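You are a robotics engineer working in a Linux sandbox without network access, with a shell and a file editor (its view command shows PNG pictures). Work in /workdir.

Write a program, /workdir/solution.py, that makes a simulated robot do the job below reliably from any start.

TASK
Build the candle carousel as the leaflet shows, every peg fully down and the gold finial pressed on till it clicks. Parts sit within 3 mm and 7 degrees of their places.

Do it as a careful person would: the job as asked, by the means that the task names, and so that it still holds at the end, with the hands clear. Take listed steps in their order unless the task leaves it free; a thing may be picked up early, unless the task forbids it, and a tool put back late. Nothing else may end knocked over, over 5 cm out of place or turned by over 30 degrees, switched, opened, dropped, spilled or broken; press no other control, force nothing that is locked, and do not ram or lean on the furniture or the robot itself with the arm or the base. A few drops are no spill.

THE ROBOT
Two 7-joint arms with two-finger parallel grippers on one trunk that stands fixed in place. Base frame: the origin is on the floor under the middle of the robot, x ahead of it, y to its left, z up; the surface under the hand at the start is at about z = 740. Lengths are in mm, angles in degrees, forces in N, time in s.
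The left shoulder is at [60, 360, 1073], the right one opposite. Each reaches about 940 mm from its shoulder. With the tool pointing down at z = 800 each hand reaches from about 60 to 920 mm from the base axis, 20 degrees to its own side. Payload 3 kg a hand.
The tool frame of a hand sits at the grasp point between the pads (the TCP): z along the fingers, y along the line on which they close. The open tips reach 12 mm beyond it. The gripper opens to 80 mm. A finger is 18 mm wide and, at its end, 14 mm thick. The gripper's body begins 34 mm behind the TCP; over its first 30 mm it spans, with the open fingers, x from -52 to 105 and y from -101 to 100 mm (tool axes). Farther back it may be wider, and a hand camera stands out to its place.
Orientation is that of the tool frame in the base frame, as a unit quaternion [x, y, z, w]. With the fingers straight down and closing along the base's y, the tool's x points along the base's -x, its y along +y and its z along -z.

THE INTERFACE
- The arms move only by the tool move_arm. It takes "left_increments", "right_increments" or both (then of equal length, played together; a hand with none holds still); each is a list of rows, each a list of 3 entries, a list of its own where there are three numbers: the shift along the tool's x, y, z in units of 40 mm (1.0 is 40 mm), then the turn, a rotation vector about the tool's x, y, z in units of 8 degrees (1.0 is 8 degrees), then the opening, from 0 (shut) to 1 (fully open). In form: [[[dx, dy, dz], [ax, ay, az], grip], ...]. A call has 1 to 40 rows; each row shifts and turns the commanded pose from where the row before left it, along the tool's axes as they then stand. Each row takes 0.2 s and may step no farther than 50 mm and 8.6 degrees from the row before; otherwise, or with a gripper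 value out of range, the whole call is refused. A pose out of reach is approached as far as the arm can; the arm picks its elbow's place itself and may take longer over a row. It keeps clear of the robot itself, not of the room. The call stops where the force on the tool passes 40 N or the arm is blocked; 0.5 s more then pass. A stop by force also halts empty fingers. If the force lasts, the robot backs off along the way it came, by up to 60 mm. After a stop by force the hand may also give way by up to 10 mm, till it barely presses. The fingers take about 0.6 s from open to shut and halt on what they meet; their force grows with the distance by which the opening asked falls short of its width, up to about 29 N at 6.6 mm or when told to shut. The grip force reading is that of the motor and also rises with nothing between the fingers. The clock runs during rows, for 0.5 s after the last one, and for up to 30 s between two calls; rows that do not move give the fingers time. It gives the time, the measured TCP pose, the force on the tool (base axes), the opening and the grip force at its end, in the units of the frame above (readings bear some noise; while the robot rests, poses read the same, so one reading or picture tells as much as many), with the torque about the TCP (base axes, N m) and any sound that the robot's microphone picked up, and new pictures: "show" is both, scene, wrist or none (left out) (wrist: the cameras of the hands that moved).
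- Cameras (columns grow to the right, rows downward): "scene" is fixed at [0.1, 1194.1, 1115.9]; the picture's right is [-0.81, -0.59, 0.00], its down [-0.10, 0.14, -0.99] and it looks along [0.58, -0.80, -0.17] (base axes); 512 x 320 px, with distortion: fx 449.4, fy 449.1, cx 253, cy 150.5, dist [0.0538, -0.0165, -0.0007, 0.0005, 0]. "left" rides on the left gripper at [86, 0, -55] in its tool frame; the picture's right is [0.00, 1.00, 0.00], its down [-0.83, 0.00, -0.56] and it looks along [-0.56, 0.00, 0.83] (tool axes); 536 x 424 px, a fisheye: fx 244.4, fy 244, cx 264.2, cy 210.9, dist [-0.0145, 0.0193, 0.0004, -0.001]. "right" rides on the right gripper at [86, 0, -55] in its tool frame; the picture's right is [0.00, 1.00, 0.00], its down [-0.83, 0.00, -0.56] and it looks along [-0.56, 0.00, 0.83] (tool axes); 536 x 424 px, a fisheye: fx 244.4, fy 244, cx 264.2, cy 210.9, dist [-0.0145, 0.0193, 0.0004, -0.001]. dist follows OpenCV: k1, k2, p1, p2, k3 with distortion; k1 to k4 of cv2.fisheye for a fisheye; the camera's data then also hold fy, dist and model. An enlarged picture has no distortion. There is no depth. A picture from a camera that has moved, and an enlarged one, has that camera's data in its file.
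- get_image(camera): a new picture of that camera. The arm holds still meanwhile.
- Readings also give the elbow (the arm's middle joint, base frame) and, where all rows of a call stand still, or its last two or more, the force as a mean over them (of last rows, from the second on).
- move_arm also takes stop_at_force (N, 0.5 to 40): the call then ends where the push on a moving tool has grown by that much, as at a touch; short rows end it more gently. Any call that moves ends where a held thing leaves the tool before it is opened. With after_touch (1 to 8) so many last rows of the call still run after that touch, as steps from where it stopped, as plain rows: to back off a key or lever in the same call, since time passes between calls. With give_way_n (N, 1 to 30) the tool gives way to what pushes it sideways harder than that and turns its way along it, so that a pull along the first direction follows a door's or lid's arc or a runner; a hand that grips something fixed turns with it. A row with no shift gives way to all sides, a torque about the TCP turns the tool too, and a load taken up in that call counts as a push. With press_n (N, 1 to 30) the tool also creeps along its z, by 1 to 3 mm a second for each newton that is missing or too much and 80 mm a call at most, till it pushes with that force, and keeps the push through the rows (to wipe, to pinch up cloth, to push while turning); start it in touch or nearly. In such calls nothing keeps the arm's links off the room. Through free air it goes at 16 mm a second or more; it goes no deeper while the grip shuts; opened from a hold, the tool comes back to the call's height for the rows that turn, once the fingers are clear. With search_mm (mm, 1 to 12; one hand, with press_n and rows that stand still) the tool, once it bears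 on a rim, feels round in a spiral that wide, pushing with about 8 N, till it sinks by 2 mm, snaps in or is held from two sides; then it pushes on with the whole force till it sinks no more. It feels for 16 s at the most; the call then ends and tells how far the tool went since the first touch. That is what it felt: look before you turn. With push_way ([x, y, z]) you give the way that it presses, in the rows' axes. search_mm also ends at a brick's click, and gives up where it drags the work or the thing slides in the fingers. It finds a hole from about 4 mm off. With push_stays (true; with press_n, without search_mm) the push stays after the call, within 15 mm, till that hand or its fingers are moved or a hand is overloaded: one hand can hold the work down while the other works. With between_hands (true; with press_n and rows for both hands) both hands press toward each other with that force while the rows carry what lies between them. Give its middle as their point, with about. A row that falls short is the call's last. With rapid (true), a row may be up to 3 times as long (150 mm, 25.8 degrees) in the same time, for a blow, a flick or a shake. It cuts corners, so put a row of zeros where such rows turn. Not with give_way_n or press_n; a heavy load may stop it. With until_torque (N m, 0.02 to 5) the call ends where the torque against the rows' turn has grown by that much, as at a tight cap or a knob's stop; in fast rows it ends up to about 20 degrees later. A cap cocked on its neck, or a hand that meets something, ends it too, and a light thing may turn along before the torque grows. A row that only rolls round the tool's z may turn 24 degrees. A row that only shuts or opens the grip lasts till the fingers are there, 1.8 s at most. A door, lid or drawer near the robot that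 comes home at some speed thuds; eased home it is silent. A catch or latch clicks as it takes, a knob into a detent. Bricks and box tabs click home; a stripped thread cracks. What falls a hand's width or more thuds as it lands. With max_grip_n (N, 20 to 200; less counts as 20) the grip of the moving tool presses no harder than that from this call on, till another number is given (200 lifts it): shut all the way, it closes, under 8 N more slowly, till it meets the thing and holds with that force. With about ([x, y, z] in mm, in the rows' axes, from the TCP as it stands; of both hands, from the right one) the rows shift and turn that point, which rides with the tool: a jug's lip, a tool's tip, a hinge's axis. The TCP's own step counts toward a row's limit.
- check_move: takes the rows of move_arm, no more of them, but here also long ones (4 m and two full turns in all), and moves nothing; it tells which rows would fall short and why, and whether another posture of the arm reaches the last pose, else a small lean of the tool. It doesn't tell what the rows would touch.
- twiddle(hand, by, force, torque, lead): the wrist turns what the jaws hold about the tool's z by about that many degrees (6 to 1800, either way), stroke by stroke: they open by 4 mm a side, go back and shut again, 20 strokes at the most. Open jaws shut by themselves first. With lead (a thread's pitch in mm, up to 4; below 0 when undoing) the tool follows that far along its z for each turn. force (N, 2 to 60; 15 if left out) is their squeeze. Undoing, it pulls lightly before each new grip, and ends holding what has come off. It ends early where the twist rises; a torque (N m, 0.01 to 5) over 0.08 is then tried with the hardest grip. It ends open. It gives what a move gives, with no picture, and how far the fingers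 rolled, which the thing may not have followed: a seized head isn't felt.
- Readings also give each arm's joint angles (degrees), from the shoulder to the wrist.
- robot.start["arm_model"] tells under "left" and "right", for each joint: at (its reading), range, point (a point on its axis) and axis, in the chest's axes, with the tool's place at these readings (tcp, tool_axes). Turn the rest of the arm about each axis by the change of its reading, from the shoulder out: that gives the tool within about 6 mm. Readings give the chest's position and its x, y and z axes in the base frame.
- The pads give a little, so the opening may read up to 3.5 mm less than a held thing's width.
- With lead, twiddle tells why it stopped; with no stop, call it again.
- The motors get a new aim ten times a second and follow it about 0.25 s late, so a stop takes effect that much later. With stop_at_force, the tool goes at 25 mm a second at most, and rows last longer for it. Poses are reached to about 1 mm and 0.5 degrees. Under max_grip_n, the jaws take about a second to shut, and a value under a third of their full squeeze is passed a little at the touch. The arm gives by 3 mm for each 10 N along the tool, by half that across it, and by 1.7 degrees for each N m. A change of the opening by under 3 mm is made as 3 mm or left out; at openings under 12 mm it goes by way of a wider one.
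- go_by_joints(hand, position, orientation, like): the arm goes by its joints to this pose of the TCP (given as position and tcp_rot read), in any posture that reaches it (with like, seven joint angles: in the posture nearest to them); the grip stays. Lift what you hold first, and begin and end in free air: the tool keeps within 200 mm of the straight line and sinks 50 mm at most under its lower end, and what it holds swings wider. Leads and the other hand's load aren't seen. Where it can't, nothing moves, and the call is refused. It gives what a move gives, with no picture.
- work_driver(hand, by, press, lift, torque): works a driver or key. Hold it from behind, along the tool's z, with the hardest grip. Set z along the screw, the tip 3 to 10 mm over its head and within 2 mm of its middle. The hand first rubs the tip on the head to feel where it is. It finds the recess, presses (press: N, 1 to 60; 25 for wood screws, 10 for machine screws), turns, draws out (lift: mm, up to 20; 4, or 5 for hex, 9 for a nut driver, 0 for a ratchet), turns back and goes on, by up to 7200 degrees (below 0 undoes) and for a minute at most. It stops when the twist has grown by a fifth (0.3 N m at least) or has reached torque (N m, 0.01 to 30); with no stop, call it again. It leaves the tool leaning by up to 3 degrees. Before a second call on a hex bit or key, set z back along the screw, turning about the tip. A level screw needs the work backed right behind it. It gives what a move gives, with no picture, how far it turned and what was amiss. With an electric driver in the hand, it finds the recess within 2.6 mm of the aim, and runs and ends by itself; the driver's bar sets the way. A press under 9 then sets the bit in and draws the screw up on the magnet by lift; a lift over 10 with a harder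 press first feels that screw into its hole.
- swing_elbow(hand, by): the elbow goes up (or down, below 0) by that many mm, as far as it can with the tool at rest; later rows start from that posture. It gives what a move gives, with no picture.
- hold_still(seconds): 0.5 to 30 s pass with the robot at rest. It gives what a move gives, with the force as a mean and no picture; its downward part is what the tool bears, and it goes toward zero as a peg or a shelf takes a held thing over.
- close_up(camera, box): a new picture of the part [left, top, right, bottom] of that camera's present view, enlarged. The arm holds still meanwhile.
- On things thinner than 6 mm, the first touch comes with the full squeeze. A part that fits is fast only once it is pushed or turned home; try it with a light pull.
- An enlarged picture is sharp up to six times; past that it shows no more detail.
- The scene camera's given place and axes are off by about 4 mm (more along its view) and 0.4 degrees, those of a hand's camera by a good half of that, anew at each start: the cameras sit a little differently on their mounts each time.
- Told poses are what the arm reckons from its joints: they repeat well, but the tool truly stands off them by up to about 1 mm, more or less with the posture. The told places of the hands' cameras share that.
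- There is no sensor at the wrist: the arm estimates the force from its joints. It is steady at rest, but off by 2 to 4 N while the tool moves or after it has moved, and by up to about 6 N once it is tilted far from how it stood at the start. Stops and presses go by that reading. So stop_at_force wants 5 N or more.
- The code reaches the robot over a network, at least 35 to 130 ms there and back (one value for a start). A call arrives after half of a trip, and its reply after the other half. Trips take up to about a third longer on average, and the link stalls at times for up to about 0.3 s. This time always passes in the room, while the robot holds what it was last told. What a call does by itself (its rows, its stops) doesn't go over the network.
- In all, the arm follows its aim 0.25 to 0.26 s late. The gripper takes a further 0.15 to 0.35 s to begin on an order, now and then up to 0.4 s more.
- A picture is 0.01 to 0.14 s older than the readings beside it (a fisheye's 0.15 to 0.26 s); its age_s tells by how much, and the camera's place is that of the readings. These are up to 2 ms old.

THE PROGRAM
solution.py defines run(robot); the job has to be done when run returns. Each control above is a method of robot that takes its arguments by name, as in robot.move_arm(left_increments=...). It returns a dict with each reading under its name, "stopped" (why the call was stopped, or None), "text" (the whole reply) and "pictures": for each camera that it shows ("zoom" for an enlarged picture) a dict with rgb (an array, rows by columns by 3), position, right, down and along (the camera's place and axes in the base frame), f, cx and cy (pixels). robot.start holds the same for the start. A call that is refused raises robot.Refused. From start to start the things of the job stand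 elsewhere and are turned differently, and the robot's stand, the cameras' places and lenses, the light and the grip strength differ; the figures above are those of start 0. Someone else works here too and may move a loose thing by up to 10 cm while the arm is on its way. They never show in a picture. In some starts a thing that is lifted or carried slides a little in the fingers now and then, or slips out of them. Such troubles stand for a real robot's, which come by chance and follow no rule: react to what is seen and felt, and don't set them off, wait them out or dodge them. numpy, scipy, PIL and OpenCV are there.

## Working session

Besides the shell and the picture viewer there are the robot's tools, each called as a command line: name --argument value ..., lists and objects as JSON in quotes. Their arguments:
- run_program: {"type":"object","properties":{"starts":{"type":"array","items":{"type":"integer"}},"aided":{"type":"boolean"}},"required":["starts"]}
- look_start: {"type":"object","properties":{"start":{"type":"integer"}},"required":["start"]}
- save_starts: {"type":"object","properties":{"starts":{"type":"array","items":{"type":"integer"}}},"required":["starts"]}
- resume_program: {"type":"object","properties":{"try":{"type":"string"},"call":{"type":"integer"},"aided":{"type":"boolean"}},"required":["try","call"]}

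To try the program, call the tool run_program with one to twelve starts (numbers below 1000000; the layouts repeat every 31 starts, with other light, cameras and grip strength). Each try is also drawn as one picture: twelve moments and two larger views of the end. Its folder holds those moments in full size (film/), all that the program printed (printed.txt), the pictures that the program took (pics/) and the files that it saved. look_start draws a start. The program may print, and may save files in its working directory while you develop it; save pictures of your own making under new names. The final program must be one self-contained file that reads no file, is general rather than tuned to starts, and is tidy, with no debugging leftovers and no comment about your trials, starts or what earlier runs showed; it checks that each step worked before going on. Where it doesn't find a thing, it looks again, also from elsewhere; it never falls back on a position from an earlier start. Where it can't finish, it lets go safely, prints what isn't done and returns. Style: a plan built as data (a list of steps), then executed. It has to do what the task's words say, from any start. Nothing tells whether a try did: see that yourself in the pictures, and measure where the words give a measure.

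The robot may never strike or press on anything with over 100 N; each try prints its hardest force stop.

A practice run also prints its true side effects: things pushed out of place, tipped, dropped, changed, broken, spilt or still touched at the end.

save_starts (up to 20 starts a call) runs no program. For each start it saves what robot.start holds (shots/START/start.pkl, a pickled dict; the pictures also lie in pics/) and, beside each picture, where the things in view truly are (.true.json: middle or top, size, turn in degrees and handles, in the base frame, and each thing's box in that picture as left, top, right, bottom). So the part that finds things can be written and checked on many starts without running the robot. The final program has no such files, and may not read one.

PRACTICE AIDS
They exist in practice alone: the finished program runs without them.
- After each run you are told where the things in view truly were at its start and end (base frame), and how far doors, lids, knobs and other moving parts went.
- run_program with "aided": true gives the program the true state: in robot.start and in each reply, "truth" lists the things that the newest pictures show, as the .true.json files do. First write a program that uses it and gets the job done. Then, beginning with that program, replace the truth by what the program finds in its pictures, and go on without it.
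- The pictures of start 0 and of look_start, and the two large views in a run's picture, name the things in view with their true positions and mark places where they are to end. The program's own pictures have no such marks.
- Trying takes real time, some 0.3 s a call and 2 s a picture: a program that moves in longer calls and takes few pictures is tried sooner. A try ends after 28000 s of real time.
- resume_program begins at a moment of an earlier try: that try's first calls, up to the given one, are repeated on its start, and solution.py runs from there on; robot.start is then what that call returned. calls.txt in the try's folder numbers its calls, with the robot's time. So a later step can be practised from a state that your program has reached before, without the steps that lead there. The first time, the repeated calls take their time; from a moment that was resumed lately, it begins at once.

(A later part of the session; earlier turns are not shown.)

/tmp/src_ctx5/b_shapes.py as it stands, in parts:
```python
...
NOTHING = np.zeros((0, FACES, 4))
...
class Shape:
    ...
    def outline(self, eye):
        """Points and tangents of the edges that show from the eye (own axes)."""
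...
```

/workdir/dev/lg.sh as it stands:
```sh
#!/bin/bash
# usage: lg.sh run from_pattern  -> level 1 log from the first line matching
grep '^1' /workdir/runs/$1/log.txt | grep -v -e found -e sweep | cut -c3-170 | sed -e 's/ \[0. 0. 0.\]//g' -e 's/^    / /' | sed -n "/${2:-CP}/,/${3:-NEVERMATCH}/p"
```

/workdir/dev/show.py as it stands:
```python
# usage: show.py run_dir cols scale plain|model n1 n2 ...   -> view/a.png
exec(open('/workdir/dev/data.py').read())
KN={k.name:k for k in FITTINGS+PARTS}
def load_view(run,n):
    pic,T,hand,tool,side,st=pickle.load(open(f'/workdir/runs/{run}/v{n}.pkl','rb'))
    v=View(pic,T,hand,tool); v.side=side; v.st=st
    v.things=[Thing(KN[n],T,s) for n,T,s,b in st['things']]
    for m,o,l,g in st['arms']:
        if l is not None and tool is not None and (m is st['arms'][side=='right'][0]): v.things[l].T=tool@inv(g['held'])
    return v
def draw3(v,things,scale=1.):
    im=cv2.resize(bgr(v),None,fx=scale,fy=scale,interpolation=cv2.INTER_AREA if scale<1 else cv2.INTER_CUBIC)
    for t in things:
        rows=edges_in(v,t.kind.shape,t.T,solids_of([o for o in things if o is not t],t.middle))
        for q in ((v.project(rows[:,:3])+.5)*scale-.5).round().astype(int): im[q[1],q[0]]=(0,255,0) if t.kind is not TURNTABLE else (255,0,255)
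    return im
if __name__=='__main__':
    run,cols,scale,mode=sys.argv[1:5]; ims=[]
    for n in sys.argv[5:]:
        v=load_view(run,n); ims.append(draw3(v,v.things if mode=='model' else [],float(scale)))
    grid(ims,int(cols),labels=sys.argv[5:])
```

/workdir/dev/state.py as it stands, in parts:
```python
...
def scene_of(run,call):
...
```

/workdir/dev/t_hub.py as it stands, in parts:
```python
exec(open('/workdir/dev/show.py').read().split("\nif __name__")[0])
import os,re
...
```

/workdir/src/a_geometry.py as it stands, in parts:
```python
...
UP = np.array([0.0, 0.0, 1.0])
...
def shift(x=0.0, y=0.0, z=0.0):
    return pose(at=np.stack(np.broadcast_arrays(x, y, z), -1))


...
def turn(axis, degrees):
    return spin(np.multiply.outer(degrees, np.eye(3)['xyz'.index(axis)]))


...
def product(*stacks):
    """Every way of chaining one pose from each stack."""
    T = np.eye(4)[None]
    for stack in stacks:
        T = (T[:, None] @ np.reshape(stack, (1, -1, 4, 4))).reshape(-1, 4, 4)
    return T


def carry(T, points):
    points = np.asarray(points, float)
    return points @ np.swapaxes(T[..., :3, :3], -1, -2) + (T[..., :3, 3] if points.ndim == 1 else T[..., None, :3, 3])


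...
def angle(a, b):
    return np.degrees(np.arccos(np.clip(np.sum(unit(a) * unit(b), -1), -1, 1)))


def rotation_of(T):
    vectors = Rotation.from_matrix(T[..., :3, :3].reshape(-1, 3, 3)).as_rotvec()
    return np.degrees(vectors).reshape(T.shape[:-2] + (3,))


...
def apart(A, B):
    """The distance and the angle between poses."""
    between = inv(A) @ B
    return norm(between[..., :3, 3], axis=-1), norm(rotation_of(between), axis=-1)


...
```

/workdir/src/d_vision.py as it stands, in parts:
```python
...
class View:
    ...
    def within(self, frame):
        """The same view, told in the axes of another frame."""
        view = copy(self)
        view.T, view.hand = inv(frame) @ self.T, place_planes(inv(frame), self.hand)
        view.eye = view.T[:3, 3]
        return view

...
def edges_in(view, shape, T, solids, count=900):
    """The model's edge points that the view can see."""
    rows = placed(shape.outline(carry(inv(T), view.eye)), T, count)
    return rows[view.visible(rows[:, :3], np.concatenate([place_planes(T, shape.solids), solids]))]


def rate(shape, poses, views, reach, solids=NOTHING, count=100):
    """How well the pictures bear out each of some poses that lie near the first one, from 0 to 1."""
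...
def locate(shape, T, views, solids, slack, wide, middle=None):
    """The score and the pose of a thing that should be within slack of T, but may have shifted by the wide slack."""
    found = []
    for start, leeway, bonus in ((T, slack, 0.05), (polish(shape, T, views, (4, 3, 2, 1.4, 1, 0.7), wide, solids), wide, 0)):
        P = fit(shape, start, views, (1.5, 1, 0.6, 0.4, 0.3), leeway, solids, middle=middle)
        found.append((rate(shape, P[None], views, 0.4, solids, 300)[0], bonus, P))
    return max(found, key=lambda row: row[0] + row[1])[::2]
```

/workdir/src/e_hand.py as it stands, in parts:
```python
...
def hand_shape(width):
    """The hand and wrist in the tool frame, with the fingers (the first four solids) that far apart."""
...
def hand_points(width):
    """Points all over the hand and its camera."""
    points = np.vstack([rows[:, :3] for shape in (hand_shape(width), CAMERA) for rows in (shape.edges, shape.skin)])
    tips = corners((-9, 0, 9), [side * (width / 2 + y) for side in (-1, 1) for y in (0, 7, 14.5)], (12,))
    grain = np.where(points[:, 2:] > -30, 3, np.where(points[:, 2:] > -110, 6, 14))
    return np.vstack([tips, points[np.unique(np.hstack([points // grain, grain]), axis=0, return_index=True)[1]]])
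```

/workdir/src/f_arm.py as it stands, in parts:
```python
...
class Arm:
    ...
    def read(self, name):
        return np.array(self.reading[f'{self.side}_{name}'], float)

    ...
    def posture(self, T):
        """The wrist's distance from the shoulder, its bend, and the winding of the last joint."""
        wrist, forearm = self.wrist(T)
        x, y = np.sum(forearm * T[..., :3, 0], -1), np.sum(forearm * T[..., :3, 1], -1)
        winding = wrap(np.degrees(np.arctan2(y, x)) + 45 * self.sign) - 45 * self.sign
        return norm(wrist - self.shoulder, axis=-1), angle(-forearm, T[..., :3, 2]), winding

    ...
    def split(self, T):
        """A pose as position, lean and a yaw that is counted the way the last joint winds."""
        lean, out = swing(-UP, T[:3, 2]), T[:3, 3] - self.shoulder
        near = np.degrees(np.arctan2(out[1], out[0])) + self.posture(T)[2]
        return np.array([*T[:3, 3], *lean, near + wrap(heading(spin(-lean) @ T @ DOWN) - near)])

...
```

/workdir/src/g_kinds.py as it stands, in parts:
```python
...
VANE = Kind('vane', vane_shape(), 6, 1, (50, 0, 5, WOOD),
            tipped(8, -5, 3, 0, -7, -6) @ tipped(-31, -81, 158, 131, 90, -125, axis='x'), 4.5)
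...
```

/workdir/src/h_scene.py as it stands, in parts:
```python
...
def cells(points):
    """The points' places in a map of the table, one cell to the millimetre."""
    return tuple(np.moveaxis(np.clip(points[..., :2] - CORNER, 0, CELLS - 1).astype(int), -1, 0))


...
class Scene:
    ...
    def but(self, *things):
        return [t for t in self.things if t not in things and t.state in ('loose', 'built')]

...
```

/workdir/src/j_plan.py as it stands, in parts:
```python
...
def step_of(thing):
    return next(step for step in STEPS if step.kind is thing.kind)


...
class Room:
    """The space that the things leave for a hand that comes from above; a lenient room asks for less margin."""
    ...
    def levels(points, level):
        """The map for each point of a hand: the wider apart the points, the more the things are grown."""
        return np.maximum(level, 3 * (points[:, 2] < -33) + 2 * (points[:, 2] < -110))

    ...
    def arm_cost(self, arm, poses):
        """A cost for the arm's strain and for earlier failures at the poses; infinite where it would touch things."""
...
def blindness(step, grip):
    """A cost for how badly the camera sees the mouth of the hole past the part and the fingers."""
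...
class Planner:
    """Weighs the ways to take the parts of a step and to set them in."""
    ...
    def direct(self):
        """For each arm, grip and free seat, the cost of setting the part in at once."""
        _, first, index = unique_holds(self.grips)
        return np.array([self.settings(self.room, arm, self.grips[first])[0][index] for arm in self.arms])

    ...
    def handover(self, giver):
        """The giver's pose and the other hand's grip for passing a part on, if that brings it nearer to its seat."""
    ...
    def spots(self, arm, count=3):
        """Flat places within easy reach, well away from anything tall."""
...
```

```bash
cd /workdir; dev/lg.sh 025_start52 "fetch \['hub'\]" | head -120
```

```text
CP 395 fetch ['hub']  real 1125
 review hub 0.02 [ 900.1 -360.2  752.2] [ -9.2  -8.7 109. ]
 again hub 0.02 [ 900.1 -360.2  752.2] [ -9.2  -8.7 109. ]
 TROUBLE a hub is not where it was 0.00
CP 402 look_for   real 1144
CP 402 scan   real 1144
 correct right tray 0.43 [ 793.6 -309.8  740.6] [ 0.1  0.5 -0.1]
CP 416 fetch ['hub']  real 1166
 review hub 0.90 [ 855.7 -355.9  747. ] [  0.1  -0.  -14. ]
CP 421 take  right hub at [ 856. -356.  759.] tilt 15 twist 0 w56 firm True [-0.5  -0.13 16.93] real 1178
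 grip w56.4 hub 0.81 [-0.3 -0.1  0.1] [-0.2  0.2 -0. ]
CP 429 set_in ['hub'] [685.   0. 869.] tilt 15 blind 0.0 real 1192
 grip w56.4 hub 0.81 [-0.1 -0.  -0.1] [-0.   0.1 -0. ]
 base plinth 0.46 [-0.2 -0.7 -0.4] [-0.   0.2  0.2]
 down 0.0 0.0  hub -0.95 [ 0.9 -0.1 -0. ]
 seated hub 0.85 [ 0.4  0.4 -0.5] [-0.2  0.3 -0.4]
CP 439 fetch ['finial']  real 1227
 review finial 0.87 [ 787.5 -230.   755. ] [  85.8   57.3 -108. ]
CP 444 take  right finial at [ 776. -246.  757.] tilt 7 twist 15 w21 firm False [ 8.  0. 30.] real 1237
 grip w20.1 finial 0.57 [ 0.7 -7.8  0.6] [-17.7  -3.8  -8.9]
CP 451 lay_down  [ 710. -481.  749.] z [-0.   -0.99  0.1 ] real 1248
CP 456 fetch ['finial']  real 1258
 review finial 0.80 [ 712.  -481.2  746.9] [ 71.3 -50.2  58.4]
CP 461 take  right finial at [ 712. -500.  749.] tilt 37 twist 0 w21 firm True [-7.41  0.   26.41] real 1270
 grip w19.5 finial 0.61 [-0.6  0.2 -0.1] [0.2 1.3 0.5]
CP 468 set_in ['finial'] [685.  -1. 893.] tilt 46 blind 0.0 real 1279
 grip w19.5 finial 0.45 [ 0. -0.  0.] [ 0.   0.2 -0.3]
 base hub 0.80 [ 0.5  1.2 -0.7] [-0.   0.2 -0.3]
 down 0.0 0.0  finial 1.36 [ 1.2 -0.3 -0. ]
 seated finial 0.74 [ 0.5 -0.2  1.5] [-0.9  0.2 -0. ]
CP 479 press ['finial', 'finial']  real 1307
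  #483 t826.3 r n19 [682.4   0.9 946.6] F[ 0.5 -0.5  6.2] w0.0 q[ 29  37   2  84  -2  58 -74] {'stop_at_force': 26} stopped in row 18 (right hand): the force on the too
 pressed snap finial -0.78
CP 485 fetch ['vane']  real 1325
 review vane 0.81 [ 719.4 -199.9  764.6] [  3.4   3.3 -90. ]
CP 490 take  right vane at [ 719. -253.  765.] tilt 19 twist 0 w9 firm True [23.52  0.   12.93] real 1338
 grip w8.1 vane 0.40 [-0.2  0.1  0.1] [0.2 0.4 0. ]
CP 497 set_in ['vane'] [674.  15. 892.] tilt 15 blind 0.4 real 1347
 grip w8.1 vane 0.68 [-1.   0.   0.1] [ 0.4  2.8 -0. ]
 base hub 0.54 [ 0.1 -1.3 -0.7] [-0.5  0.6 -0.1]
 down 0.0 0.0  vane 0.69 [ 0.6  0.6 -0. ]
 grip w8.1 vane 0.59 [-0.   0.2 -0.1] [ 0.6 -0.1 -0.1]
 seated vane 0.64 [0.4 0.8 1.2] [-3.4 -2.6 -0.3]
CP 508 fetch ['vane']  real 1381
 review vane 0.81 [ 766.4 -405.   759.9] [-13.3  31.3 -80.1]
 again vane 0.81 [ 766.4 -405.2  759.9] [-12.8  30.9 -80.3]
CP 513 take  right vane at [ 772. -457.  751.] tilt 17 twist 16 w9 firm True [13.  0. 13.] real 1399
 grip w8.1 vane 0.60 [-2.6  0.   3.6] [-0.8 -0.1  0. ]
CP 520 lay_down  [ 824. -409.  770.] z [-0.28  0.45  0.85] real 1410
CP 525 fetch ['vane']  real 1419
 review vane 0.79 [ 826.  -410.2  761.3] [-30.8  -3.2  47.5]
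 again vane 0.86 [ 826.7 -408.9  759.9] [-30.   -3.2  47.1]
CP 530 take  right vane at [ 862. -369.  756.] tilt 15 twist 16 w9 firm True [23.  0. 13.] real 1430
 grip w8.1 vane 0.71 [-1.2 -0.   3.6] [-1.2 -0.  -0.1]
CP 538 set_in ['vane'] [667.  -4. 891.] tilt 1 blind 0.0 real 1441
 grip w8.1 vane 0.70 [-1.   0.   0.8] [1.  3.5 0.2]
 base hub 0.75 [0.3 0.4 0.6] [-1.8 -1.5 -0.2]
 down 0.0 0.0  vane 14.49 [-0.2  0.7 -0. ]
 grip w8.1 vane 0.38 [-0.  -0.1 -0. ] [-0.6  0.1  0.1]
 base hub 0.76 [0.2 0.4 0.2] [-0.5 -3.3 -0.1]
 touch ray [-0.65 -0.1  -0.75] vane 2.98 [ 1.9 -0.7 -0.4]
 down 0.0 0.0  vane 1.12 [ 0.4 -0.7 -0. ]
 grip w8.1 vane 0.57 [ 0.  0. -0.] [ 0.3 -0.   0.1]
 seated vane 0.63 [ 0.5 -0.2  2.6] [-0.4 -5.7  0.2]
CP 554 fetch ['vane']  real 1483
 review vane 0.76 [ 721.2 -415.   760.6] [   5.9   39.2 -139.4]
 again vane 0.76 [ 721.  -415.1  760.2] [   5.8   39.5 -139.3]
CP 560 take  right vane at [ 678. -445.  752.] tilt 30 twist 16 w9 firm True [18.52  0.   12.93] real 1501
 grip w8.4 vane 0.69 [-0.7 -0.2  0. ] [-2.1 -2.1 -0.1]
CP 567 set_in ['vane'] [698. -15. 892.] tilt 17 blind 0.4 real 1512
 grip w8.1 vane 0.62 [-0.  0.  0.] [0.5 0.1 0. ]
 base hub 0.62 [-0.2 -0.3 -0.2] [-0.3 -3.1  0.2]
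 down 0.0 0.0  vane -1.70 [ 0.5  0.5 -0. ]
 grip w8.1 vane 0.57 [ 0.  0. -0.] [ 0.2 -0.  -0. ]
 seated vane 0.62 [-0.6 -0.1  0.3] [ 2.8 -0.  -0.1]
CP 578 fetch ['vane']  real 1546
 review vane 0.73 [ 664.  -252.3  752.6] [ -40.    79.7 -104.6]
 again vane 0.73 [ 664.  -252.3  752.6] [ -40.    79.7 -104.6]
CP 583 take  right vane at [ 636. -297.  753.] tilt 34 twist 28 w2 firm False [ 85.   -11.89  -2.17] real 1557
 grip w2.5 vane 0.48 [49.4 57.1 32.8] [  0.7  32.6 -57. ]
CP 590 hand_over   real 1570
 grip w2.5 vane 0.51 [0.  0.3 0. ] [ 0.1  0.  -0.2]
 meeting vane 0.06 [ 0.1 -0.  -0.1] [-0.1  0.8  0.3]
 TROUBLE the left hand did not get hold of the vane 0.00
CP 604 hand_over   real 1610
 grip w2.5 vane 0.51 [ 0.   0.1 -0. ] [ 0. -0. -0.]
 meeting vane 0.07 [0.1 0.1 0. ] [-0.1  1.2  0.3]
 TROUBLE the left hand did not get hold of the vane 0.00
CP 616 hand_over   real 1634
 grip w2.5 vane 0.52 [ 0.  0. -0.] [ 0. -0. -0.]
 meeting vane 0.07 [ 0.1  0.1 -0. ] [-0.   0.9  0.3]
 TROUBLE the left hand did not get hold of the vane 0.00
CP 628 hand_over   real 1658
 grip w2.5 vane 0.53 [ 0.   0.1 -0.1] [-0. -0. -0.]
 meeting vane 0.07 [0.5 0.2 0.1] [0.1 0.8 0. ]
 TROUBLE the left hand did not get hold of the vane 0.00
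CP 640 hand_over   real 1683
 grip w2.5 vane 0.51 [ 0.  0. -0.] [-0. -0. -0.]
 meeting vane 0.07 [-0.1  0.1  0.1] [0.1 1.1 0.4]
 TROUBLE the left hand did not get hold of the vane 0.00
CP 652 hand_over   real 1707
 grip w2.5 vane 0.50 [ 0.   0.1 -0. ] [ 0. -0. -0.]
 meeting vane 0.07 [ 0.1  0.1 -0.1] [-0.2  1.   0.2]
 TROUBLE the left hand did not get hold of the vane 0.00
CP 664 hand_over   real 1731
Traceback (most recent call last):
```

```bash
cd /workdir; sed -n '/CP 578/,/CP 604/p' runs/025_start52/log.txt | grep -v '^3' | cut -c1-170; python3 dev/show.py 025_start52 2 0.7 model 583 590 $(sed -n '/CP 590/,/CP 604/p' runs/025_start52/log.txt | grep picture | sed 's/.*#\([0-9]*\).*/\1/')
```

```text
1 CP 578 fetch ['vane']  real 1546
2   #580 t1008.2 r n24 [ 583.7 -282.8  808.8] F[ 1.2 -0.1  2. ] w31.3 q[ 28  31 -12 118 -30  52 -10]   
2   #581 picture
2   #582 t1009.8 r n5 [ 614.2 -306.1  808.4] F[2.  0.6 1.3] w31.3    
2   #583 picture
1     review vane 0.73 [ 664.  -252.3  752.6] [ -40.    79.7 -104.6]
1     again vane 0.73 [ 664.  -252.3  752.6] [ -40.    79.7 -104.6]
1 CP 583 take  right vane at [ 636. -297.  753.] tilt 34 twist 28 w2 firm False [ 85.   -11.89  -2.17] real 1557
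2   #584 t1013.8 r n4 [ 613.4 -306.8  808.2] F[2.3 1.2 1.2] w21.1    
2   #585 t1015.0 r n3 [ 612.7 -307.   781.5] F[1.  1.  1.5] w21.1    
2   #586 t1017.3 r n9 [ 611.4 -319.2  763.7] F[1.7 1.9 1.2] w21.1  {'stop_at_force': 8}  
2   #587 t1018.5 r n1 [ 613.2 -318.8  767.3] F[4.  0.7 7.8] w2.5    
2   #588 t1019.6 r n3 [ 611.7 -318.7  779.8] F[2.9 2.2 2.2] w2.5    
2   #589 t1020.7 r n3 [ 612.  -319.1  810. ] F[1.9 0.7 0.9] w2.5    
2   #590 picture
1     grip w2.5 vane 0.48 [49.4 57.1 32.8] [  0.7  32.6 -57. ]
1 CP 590 hand_over   real 1570
2   #592 t1029.9 r n40 [ 686.1 -168.4 1028.6] F[-2.6 -1.  -2.8] w2.5 q[-60  76  95 120  76 -14  52]   
2   #593 t1030.6 r n1 [ 686.2 -168.4 1029.4] F[-2.9 -1.1 -2.2] w2.5    
2   #594 picture
1     grip w2.5 vane 0.51 [0.  0.3 0. ] [ 0.1  0.  -0.2]
2   #596 t1036.6 l n24 [ 656.4  -16.4 1022.4] F[-0.4 -1.2 -1.6] w19.2 q[  10   22   17  110   96   43 -133]   
2   #597 t1038.3 l n6 [ 678.4 -102.2  989.9] F[ 0.  -2.4 -1.3] w19.2    
2   #598 picture
1     meeting vane 0.06 [ 0.1 -0.  -0.1] [-0.1  0.8  0.3]
2   #599 t1039.4 l n2 [ 681.1 -113.9  984.7] F[-1.1 -0.6 -0.9] w19.2    
2   #600 t1041.8 l n9 [ 686.6 -134.3  976.9] F[-0.4 -0.1  0.2] w19.2  {'stop_at_force': 8}  
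2   #601 t1043.1 l n1 [ 686.5 -134.3  976.9] F[-1.5  0.1 -1.2] w0.0    
2   #602 t1044.2 l n1 [ 686.5 -134.3  976.9] F[-1.4  0.  -1.2] w18.9    
2   #603 t1045.4 l n3 [ 679.7 -107.5  987.7] F[ 0.4  0.4 -2. ] w18.9    
2   #604 t1046.8 l n3 [ 656.2  -16.4 1022.6] F[-1.1 -0.5 -2.3] w18.9    
1     TROUBLE the left hand did not get hold of the vane 0.00 [0. 0. 0.] [0. 0. 0.]
1 CP 604 hand_over   real 1610
```

View /workdir/view/a.png

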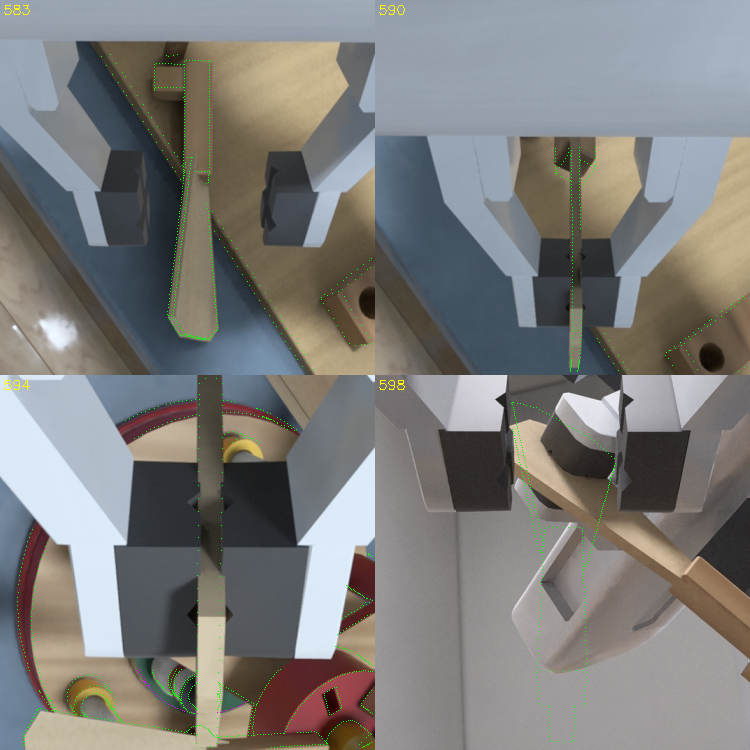

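```bash
cd /workdir; cat > /tmp/t.py <<'EOF'
exec(open('/workdir/dev/show.py').read().split("\nif __name")[0])
run='025_start52'
v=load_view(run,590); hold=v.st['arms'][1][3]; g=hold['held']; shape=VANE.shape
slack, wide = (0.2, 0.1, 0.3, 2, 2, 2), (3, 0.5, 3, 10, 10, 10)
def search(w,g,solids,rng=60):
    near=lambda guess: locate(shape, inv(guess), [w], solids, slack, wide, guess[:3, 3])
    s,T=near(g); print('near',s,apart(inv(T),g),rotation_of(inv(g)@inv(T)))
    slid = g @ product(shift([-5, 0, 5]), shift(z=[-10, -5, 0, 5]), turn('y', np.arange(-rng, rng+1, 10)))
    t0=time.time(); r=np.array([rate(shape, inv(x)[None], [w], 2, solids)[0] for x in slid]); print(r.reshape(12,-1).max(0),time.time()-t0)
    s,T=near(slid[r.argmax()]); print('wide',s,apart(inv(T),g),rotation_of(inv(g)@inv(T))); return inv(T)
w=v.within(v.tool); search(w,g,NOTHING)
print(len(edges_in(w,shape,inv(g),NOTHING)),len(shape.outline(carry(g,w.eye))))
u=load_view(run,598); gv=load_view(run,594); tool=gv.tool; g2=u.st['arms'][1][3]['held']
w=u.within(tool); H=search(w,g2,hand_shape(2).solids,90); print('vs planned',apart(H,g),(inv(g)@H)[:3,3],rotation_of(inv(g)@H))
EOF
timeout 300 python3 /tmp/t.py; dev/lg.sh 025_start37 "fetch \['finial'\]" | head -150
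```

```text
near 0.36073111479915043 (np.float64(0.10359974559039335), np.float64(2.575166752215524)) [-0.36  2.54  0.25]
[0.68 0.5  0.46 0.49 0.59 0.65 0.64 0.64 0.59 0.6  0.58 0.55 0.55] 0.07115626335144043
wide 0.4800754343409524 (np.float64(13.014938841462621), np.float64(65.6703750073446)) [ -0.68 -65.67  -0.14]
170 369
near 0.19911704634514057 (np.float64(14.521802225400581), np.float64(26.039546600057278)) [ -8.27  -4.24 -24.32]
[0.27 0.32 0.36 0.39 0.39 0.24 0.18 0.16 0.25 0.26 0.19 0.16 0.25 0.44 0.53 0.72 0.52 0.44 0.33] 0.11733436584472656
wide 0.5211536780958451 (np.float64(7.038758291428305), np.float64(61.05099309113601)) [-0.33 61.05  0.09]
vs planned (np.float64(6.107840126061316), np.float64(4.91024938647034)) [-0.73 -0.51  6.04] [-0.9  -4.8  -0.52]
CP 360 fetch ['finial']  real 1108
 review finial 0.85 [ 671.3 -346.2  756.3] [-108.3  -49.6  133.5]
CP 365 take  right finial at [ 654. -354.  759.] tilt 7 twist 0 w21 firm True [ 5.  0. 25.] real 1119
 grip w19.6 finial 0.50 [-8.3  0.2 -1.3] [ 0.3 14.2 -1.8]
CP 372 set_in ['finial'] [621.  93. 893.] tilt 76 blind 5.0 real 1131
 grip w19.6 finial 0.66 [ 6.8 -0.   1.5] [ -0.4 -15.4   1. ]
 TROUBLE the finial has shifted in the fingers 0.00
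CP 378 set_in ['finial'] [621.  93. 893.] tilt 91 blind 0.1 real 1148
CP 378 unwind   real 1148
  #380 t693.4 r n0 [ 599.6   61.2 1090.1] F[-1.2  1.  -1.1] w19.6 q[  55   23   -1  108 -100   80  -48]    JOINTS
 grip w19.6 finial 0.59 [-0.  -0.1  0.1] [-0.1  0.1  0.2]
 base hub 0.67 [ 0.7 -0.3 -0.2] [ 0.6 -0.1  0.4]
 down 0.0 0.0  finial 0.31 [ 0.4 -0.3 -0. ]
 seated finial 0.73 [-0.1 -0.3 -0.3] [0.8 1.8 0. ]
CP 391 press ['finial', 'finial']  real 1183
  #395 t720.0 r n19 [622.1  87.8 947.2] F[-0.5 -0.4  2.4] w0.0 q[  17   40   28   84  -20   60 -116] {'stop_at_force': 26} stopped in row 17 (right hand): the force on 
 pressed snap finial 0.69
CP 397 fetch ['vane']  real 1208
 review vane 0.87 [ 636.8 -135.5  764. ] [  2.6   3.  -83.7]
CP 404 take  left vane at [ 643. -188.  765.] tilt 4 twist 0 w9 firm True [22.72  0.   11.98] real 1228
 grip w8.5 vane 0.71 [ 0.4  0.  -0.4] [-0.5 -1.7 -0.1]
CP 411 set_in ['vane'] [604. 100. 893.] tilt 6 blind 0.0 real 1240
 grip w8.5 vane 0.66 [-0.6  0.1  1.3] [0.7 3.2 0.1]
 base hub 0.75 [-0.5 -0.3 -1.1] [-0.1 -0.3 -0.4]
 down 0.0 0.0  vane 0.01 [-0.2 -0.  -0. ]
 grip w8.5 vane 0.14 [  1.1   0.1 -14.9] [ -0.  -10.1  -0.4]
 seated vane 0.51 [ 0.  -0.3  3.1] [-1.8 -5.8  0.2]
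CP 423 fetch ['vane']  real 1281
CP 423 unwind   real 1282
  #425 t780.5 l n0 [ 619.7  540.3 1140.6] F[ 2.1 -0.1  1.3] w18.5 q[-21   5   4 102   0  73 -17]    JOINTS
 review vane 0.78 [ 687.4 -129.1  765.7] [  3.3   3.2 -83.6]
CP 432 take  right vane at [ 693. -182.  766.] tilt 12 twist 0 w9 firm True [26.28  0.    6.98] real 1297
 grip w8.9 vane 0.58 [ 0.1  0.2 -0.5] [ 1.1 -1.2 -0.1]
CP 439 set_in ['vane'] [619. 112. 892.] tilt 9 blind 0.1 real 1306
 grip w8.9 vane 0.63 [ 0.1 -0.  -0.2] [ 0.  -0.6 -0. ]
 base hub 0.72 [0.4 0.  0.2] [-0.8 -2.5  0.1]
 down 0.0 0.0  vane -0.07 [-0.  -1.3 -0. ]
 grip w8.9 vane 0.57 [-0.   0.   0.2] [0.1 0.5 0. ]
 seated vane 0.55 [-1.2 -0.2  0.2] [-2.9 -0.7  0.4]
CP 451 fetch ['vane']  real 1341
 review vane 0.80 [ 736.8 -124.4  764.8] [  2.8   3.6 -83.5]
CP 456 take  right vane at [ 743. -177.  765.] tilt 4 twist 0 w9 firm True [23.  0. 10.] real 1353
 grip w8.5 vane 0.61 [ 0.3  0.2 -0.5] [ 0.8 -1.7 -0.2]
CP 463 set_in ['vane'] [636. 104. 892.] tilt 2 blind 0.0 real 1364
 grip w8.5 vane 0.63 [ 0.  -0.1  0. ] [ 0.2 -0.1  0.1]
 base hub 0.71 [-0.6 -0.2  0.4] [-2.1 -0.8  0.5]
 down 0.0 0.0  vane -0.44 [ 0.6  0.1 -0. ]
 grip w8.5 vane 0.57 [ 0.  -0.1  0.1] [-0.4  0.1  0.1]
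 seated vane 0.59 [-0.2  0.8  0.1] [-3.   2.8 -0.1]
CP 474 fetch ['vane']  real 1397
 review vane 0.79 [ 540.1 -357.   760.5] [ -12.6   42.6 -103.2]
 again vane 0.80 [ 540.  -356.9  760. ] [ -13.5   43.4 -103. ]
CP 479 take  right vane at [ 523. -407.  753.] tilt 19 twist 22 w9 firm True [23.  0. 13.] real 1413
 grip w8.5 vane 0.58 [-0.8  0.1  4.7] [ 0.2  1.3 -0.2]
CP 486 set_in ['vane'] [606.  81. 893.] tilt 1 blind 0.0 real 1424
 grip w8.5 vane 0.67 [-0.  -0.  -0.1] [-0.1 -0.1 -0. ]
 base hub 0.59 [ 0.  -0.2  0. ] [-2.7  0.2 -0.5]
 down 0.0 0.0  vane 0.59 [-0.3  0.3 -0. ]
 grip w8.5 vane 0.59 [-0.  -0.3  0. ] [-1.   0.1  0.3]
 seated vane 0.63 [0.1 0.6 0.4] [ 0.7 -4.8  0.2]
CP 500 fetch ['vane']  real 1467
CP 500 unwind   real 1467
  #502 t922.5 r n0 [ 620. -540. 1140.] F[0.3 1.9 1.4] w18.5 q[-24   5   7 102   0  73 -18]    JOINTS
 TROUBLE the left hand did not get to its place 0.00
CP 506 fetch ['vane']  real 1479
 review vane 0.69 [ 567.2 -171.9  755.4] [-57.8 -53.2  76.6]
 again vane 0.69 [ 567.3 -171.9  755.6] [-57.9 -53.1  76.8]
CP 514 take  right vane at [ 565. -119.  755.] tilt 20 twist 28 w2 firm False [ 86.   -12.12  -2.3 ] real 1500
 grip w2.2 vane 0.61 [ 0.  -6.1 -4. ] [ 2.1 -2.2  3.1]
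CP 521 hand_over   real 1511
 grip w2.2 vane 0.60 [-0.   0.1  0.1] [-0.4  0.1 -0. ]
 meeting vane 0.74 [-2.6 -0.9 -1. ] [ 1.6 -4.9 -4. ]
 grip w8.9 vane 0.72 [ 1.8 -0.1  3.7] [-0.4  3.9 -0. ]
CP 535 lay_down   real 1546
CP 542 fetch ['vane']  real 1569
 review vane 0.37 [604.3 293.2 786.9] [-8.1 19.8 35.9]
 again vane 0.68 [604.8 294.  753.6] [-76.7 -29.3  24.6]
 review vane 0.66 [605.1 294.9 752.7] [-74.8 -28.7  25.4]
 again vane 0.67 [601.  303.4 755.6] [98.4 25.9 30.5]
CP 552 take  left vane at [646. 330. 761.] tilt 31 twist 10 w2 firm False [86.   12.12 11.7 ] real 1600
 grip w2.2 vane 0.47 [ 3.6 -0.1 -0.4] [ 1.6 -2.3  4.1]
CP 559 hand_over   real 1613
 grip w2.2 vane 0.49 [ 0.  -0.1 -0.1] [-0.3 -0.1  0.1]
 meeting vane 0.36 [0.7 2.8 0.8] [-2.6 -2.2  0.6]
 grip w9.2 vane 0.60 [-3.9  0.1 -1.1] [-1.   3.2 -0.4]
CP 573 lay_down   real 1644
CP 580 fetch ['vane']  real 1668
 review vane 0.33 [ 698.  -306.6  826.1] [-55.8  14.4  92.8]
 again vane 0.33 [ 698.  -306.6  826.1] [-55.8  14.4  92.8]
 turned over vane 0.00 [ 694.  -302.2  830.3] [ 86.  100.7 -16.3]
 TROUBLE a vane is not where it was 0.00
CP 585 look_for   real 1678
CP 585 scan   real 1678
 correct right tray 0.60 [ 625.  -246.9  740.2] [0.4 0.1 6.5]
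CP 599 fetch ['vane']  real 1713
 review vane 0.25 [ 724.5 -240.3  755. ] [ 55.9 -88.4 -75.2]
 again vane 0.75 [ 686.8 -334.4  759.3] [-8.9 -9.5 84.7]
 turned over vane 0.00 [ 686.5 -334.5  764.1] [126.1 115.5  11.8]
 review vane 0.59 [ 687.3 -330.9  760.8] [126.  115.   11.4]
 again vane 0.69 [ 686.  -329.3  759.6] [-16.2  -5.4  82.6]
CP 609 take  right vane at [ 690. -281.  763.] tilt 26 twist 0 w9 firm True [23.75  0.   11.85] real 1753
 grip w7.8 vane 0.61 [ 3.4  0.3 -0.2] [-179.9    1.     1.3]
CP 617 lay_down  [ 572. -387.  754.] z [-0.37  0.05 -0.93] real 1769
CP 623 fetch ['vane']  real 1784
 review vane 0.59 [ 573.2 -388.1  758.4] [ 115.1 -111.9  -37.4]
 again vane 0.69 [ 566.  -383.2  757.6] [-18.2  29.2 -86. ]
 turned over vane 0.00 [ 573.1 -386.2  759.8] [ 112.5 -110.5  -38.7]
CP 628 take  right vane at [ 570. -438.  750.] tilt 18 twist 0 w10 firm False [  0.    -0.   -15.42] real 1793
 grip w9.2 vane 0.66 [-0.8  2.7 -0.7] [ 2.1 -0.9 -2.2]
CP 635 lay_down  [ 702. -207.  762.] z [-0.37  0.05 -0.93] real 1805
CP 640 fetch ['vane']  real 1815
 review vane 0.52 [ 703.  -207.4  760.3] [ 119.3 -122.4  -15.2]
 again vane 0.68 [ 708.6 -201.4  759.3] [-10.6  10.3 -90.2]
 review vane 0.28 [ 699.9 -203.5  764.5] [  7.9  -5.9 -83.2]
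 again vane 0.81 [ 700.1 -198.1  759.3] [ -9.3   9.6 -90.2]
 turned over vane 0.00 [ 701.5 -199.3  767.3] [ 118.6 -120.2  -14.6]
CP 651 take  right vane at [ 700. -252.  764.] tilt 14 twist 0 w10 firm False [  0.   -0.  -13.5] real 1852
 TROUBLE the fingers missed a vane 0.00
CP 658 fetch ['vane']  real 1871
 review vane 0.45 [ 698.5 -206.4  767. ] [-126.4  126.6    2.8]
 again vane 0.79 [ 697.2 -205.2  759.3] [ -9.4  10.2 -90.1]
 turned over vane 0.00 [ 701.2 -208.3  758.7] [ 118.2 -121.3  -10.2]
CP 663 take  right vane at [ 699. -261.  757.] tilt 27 twist 0 w10 firm False [  0.    -0.   -15.42] real 1886
 grip w9.2 vane 0.67 [ 0.4 -2.4  3.5] [-2.9  0.2 -0.1]
CP 670 hand_over   real 1900
 grip w9.2 vane 0.66 [0.2 0.7 0.1] [-1.9  0.5  0.6]
 meeting vane 0.69 [-2.5 -2.6 -2.4] [ 2.6 -1.   0.9]
 grip w8.1 vane 0.73 [ 0.1 -0.1 -0. ] [-0.2 -0.1  0.1]
CP 684 set_in ['vane'] [638.  85. 893.] tilt 8 blind 0.1 real 1934
CP 684 unwind   real 1934
  #686 t1284.3 r n0 [ 619.6 -539.9 1140.3] F[-1.4 -0.1 -0.3] w20.4 q[-23   5   5 102   0  73 -18]    JOINTS
 grip w8.1 vane 0.56 [ 0.  0. -0.] [-0.   0.1 -0.1]
 base hub 0.61 [-0.3  0.3  0.5] [-0.6 -2.6 -0.1]
 down 0.0 0.0  vane 13.79 [ 1.  -0.1 -0. ]
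 grip w8.1 vane 0.38 [ 0.   0.2 -0.1] [ 0.5 -0.1 -0.2]
 base hub 0.59 [-1.6  0.  -0.3] [ 0.4  2.6 -1.1]
 touch ray [ 0.41 -0.18 -0.89] vane 3.77 [-2.1 -0.2 -0.4]
 down 0.0 0.0  vane 0.89 [-0.7  0.5 -0. ]
 grip w8.1 vane 0.51 [-0. -0. -0.] [-0.2  0.   0. ]
 seated vane 0.62 [0.4 0.8 1.5] [-1.   1.8 -0.4]
CP 704 fetch ['vane']  real 1999
 review vane 0.83 [ 529.6 -218.2  762.8] [-26.8 -45.6 160.2]
 again vane 0.83 [ 529.6 -218.2  762.8] [-26.8 -45.6 160.2]
CP 709 take  left vane at [ 479. -206.  753.] tilt 23 twist 16 w9 firm True [13.  0. 13.] real 2014
 grip w8.1 vane 0.75 [ 0.9 -0.1  0.4] [-1.1 -1.5 -0.2]
CP 716 set_in ['vane'] [621.  74. 893.] tilt 2 blind 0.0 real 2028
 grip w8.1 vane 0.63 [ 0. -0. -0.] [ 0.  -0.   0.1]
 base hub 0.61 [ 1.4  0.1 -0.1] [-2.6  0.2 -0.7]
 down 0.0 0.0  vane -0.43 [ 0.4 -0.  -0. ]
 grip w8.1 vane 0.59 [0.  0.1 0. ] [0.3 0.1 0. ]
```

```bash
cd /workdir; sed -n '/CP 500 fetch/,/CP 506/p' runs/025_start37/log.txt | cut -c1-420; cat > /tmp/t.py <<'EOF'
exec(open('/workdir/dev/state.py').read())
for run,cp in (('025_start37',535),('025_start37',573),('025_start37',617),('025_start37',635),('025_start52',520)):
    sc,arms=scene_of(run,cp); arm=next(a for a in arms if a.load); h=arm.hold; st=step_of(arm.load)
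    print(run,cp,arm.side,h['held'][:3,3],h['held'][:3,2],h['held'][:3,0],h['width'],h['firm'],'blind',blindness(st,h))
    P=Planner(sc,arms,st); print(' seats',P.seats[:,:3,3].round().tolist(), 'direct',P.direct.min(1))
    room=Room(sc.but(),True)
    for S in P.seats:
        T=S@h['held']; o=hand_points(int(h['opening'])); W=carry(T,o); body=o[:,2]<-33
        v=(W[:,2]-room.maps[(room.levels(o,0+2*body),)+cells(W)]-np.where(body,1,-1.1))
        print('  ',v.min().round(1),o[v.argmin()].round(),carry(inv(S),W[v.argmin()]).round(),'arm',room.arm_cost(arm,T[None]),np.round(arm.posture(T)),'tilt',angle(T[:3,2],-UP).round())
    print(' spots',P.spots(arm).tolist(),'handover',P.handover(arm) is not None)
EOF
timeout 300 python3 /tmp/t.py
```

```text
1 CP 500 fetch ['vane']  real 1467
1 CP 500 unwind   real 1467
2   #501 t918.4 r n4 [ 586.7   68.2 1090.2] F[-0.5  1.1 -0.9] w18.5    
1   #502 t922.5 r n0 [ 620. -540. 1140.] F[0.3 1.9 1.4] w18.5 q[-24   5   7 102   0  73 -18]    JOINTS
2   #504 t924.8 r n8 [ 620.2 -539.7 1140. ] F[0.1 1.3 1.6] w18.5    
2   #506 t933.7 l n40 [ 493.1 -257.4  817.8] F[ 1.5 -2.   1.5] w34.4 q[  40   60   29   69  -51   63 -112]   
1     TROUBLE the left hand did not get to its place 0.00 [0. 0. 0.] [0. 0. 0.]
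1 CP 506 fetch ['vane']  real 1479
025_start37 535 left [10.45  0.09  3.92] [ 0.32  0.01 -0.95] [ 0.95 -0.    0.32] 9 True blind 4.0
 seats [[623.0, 74.0, 893.0], [638.0, 85.0, 893.0]] direct [[0.1  0.1 ]
 [0.46 0.19]]
   -13.6 [-20.   3. -34.] [-19.  -3.  30.] arm [1.32] [519.  34. 100.] tilt 19.0
   -13.6 [-20.   3. -34.] [-19.  -3.  30.] arm [1.67] [ 501.   18. -174.] tilt 19.0
 spots [[650.0, 320.0, 747.463134765625], [520.0, 530.0, 740.0], [610.0, 530.0, 740.0]] handover False
025_start37 573 right [15.03 -0.18  8.36] [ 0.75  0.02 -0.67] [-0.67  0.01 -0.75] 9 True blind 0.16576238015183006
 seats [[623.0, 74.0, 893.0], [638.0, 85.0, 893.0]] direct [[0.1  0.1 ]
 [0.46 0.19]]
   -52.1 [108.  -9. -45.] [-90.  -9. -42.] arm [inf] [ 711.  103. -132.] tilt 48.0
   -52.0 [108.  -9. -45.] [-90.  -9. -42.] arm [inf] [ 600.   47. -115.] tilt 48.0
 spots [[700.0, -260.0, 747.60107421875], [590.0, -240.0, 747.8109741210938], [580.0, -440.0, 740.0]] handover False
025_start37 617 right [ 20.     0.04 -12.16] [-0.36  0.01  0.93] [-0.93  0.01 -0.36] 9 True blind 23.150974538524533
 seats [[623.0, 74.0, 893.0], [638.0, 85.0, 893.0]] direct [[0.1  0.1 ]
 [0.46 0.19]]
   -221.0 [  49.   28. -252.] [  65.  -29. -265.] arm [inf] [689. 136. 135.] tilt 159.0
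   -221.1 [  49.  -29. -252.] [  65.   28. -265.] arm [inf] [801. 141.  73.] tilt 159.0
 spots [[700.0, -260.0, 747.9252319335938], [590.0, -240.0, 748.3718872070312], [570.0, -440.0, 740.0]] handover False
025_start37 635 right [  0.63  -3.04 -14.08] [ 0.03 -0.22  0.97] [-0.03  0.97  0.22] 10 False blind 2.7695717947138836
 seats [[623.0, 74.0, 893.0], [638.0, 85.0, 893.0]] direct [[0.1  0.1 ]
 [0.46 0.19]]
   -333.0 [ -56.    2. -270.] [  -7.    2. -290.] arm [inf] [782. 145. 213.] tilt 167.0
   -333.0 [ -56.    2. -270.] [  -7.    2. -290.] arm [inf] [794. 143. 143.] tilt 167.0
 spots [[700.0, -260.0, 747.9252319335938], [590.0, -240.0, 748.3718872070312], [570.0, -440.0, 740.0]] handover False
025_start52 520 right [15.71 -0.16  9.96] [-0.    0.01 -1.  ] [-1.  0.  0.] 9 True blind 0.0
 seats [[667.0, -4.0, 891.0], [679.0, -18.0, 891.0], [698.0, -15.0, 891.0], [705.0, 2.0, 891.0], [692.0, 17.0, 891.0]] direct [[0.16 0.1  0.23 0.23 0.41]
 [0.28 1.04 0.23 0.23 0.23]]
   -1.1 [  9. -12.  12.] [  7. -11.  -2.] arm [0.08] [603.  52. 158.] tilt 1.0
   -0.8 [ 9. 12. 12.] [ 7. 12. -2.] arm [inf] [606.  52. 221.] tilt 1.0
   -1.1 [  9. -12.  12.] [  7. -11.  -2.] arm [0.25] [638.  56. -78.] tilt 1.0
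   -1.1 [  9. -12.  12.] [  7. -11.  -2.] arm [0.03] [666.  61. -19.] tilt 1.0
   -1.1 [  9. -13.  12.] [  7. -13.  -2.] arm [0.01] [664.  62.  38.] tilt 1.0
 spots [[720.0, -300.0, 749.2021484375], [710.0, -500.0, 740.0], [860.0, -370.0, 747.8489379882812]] handover False
```

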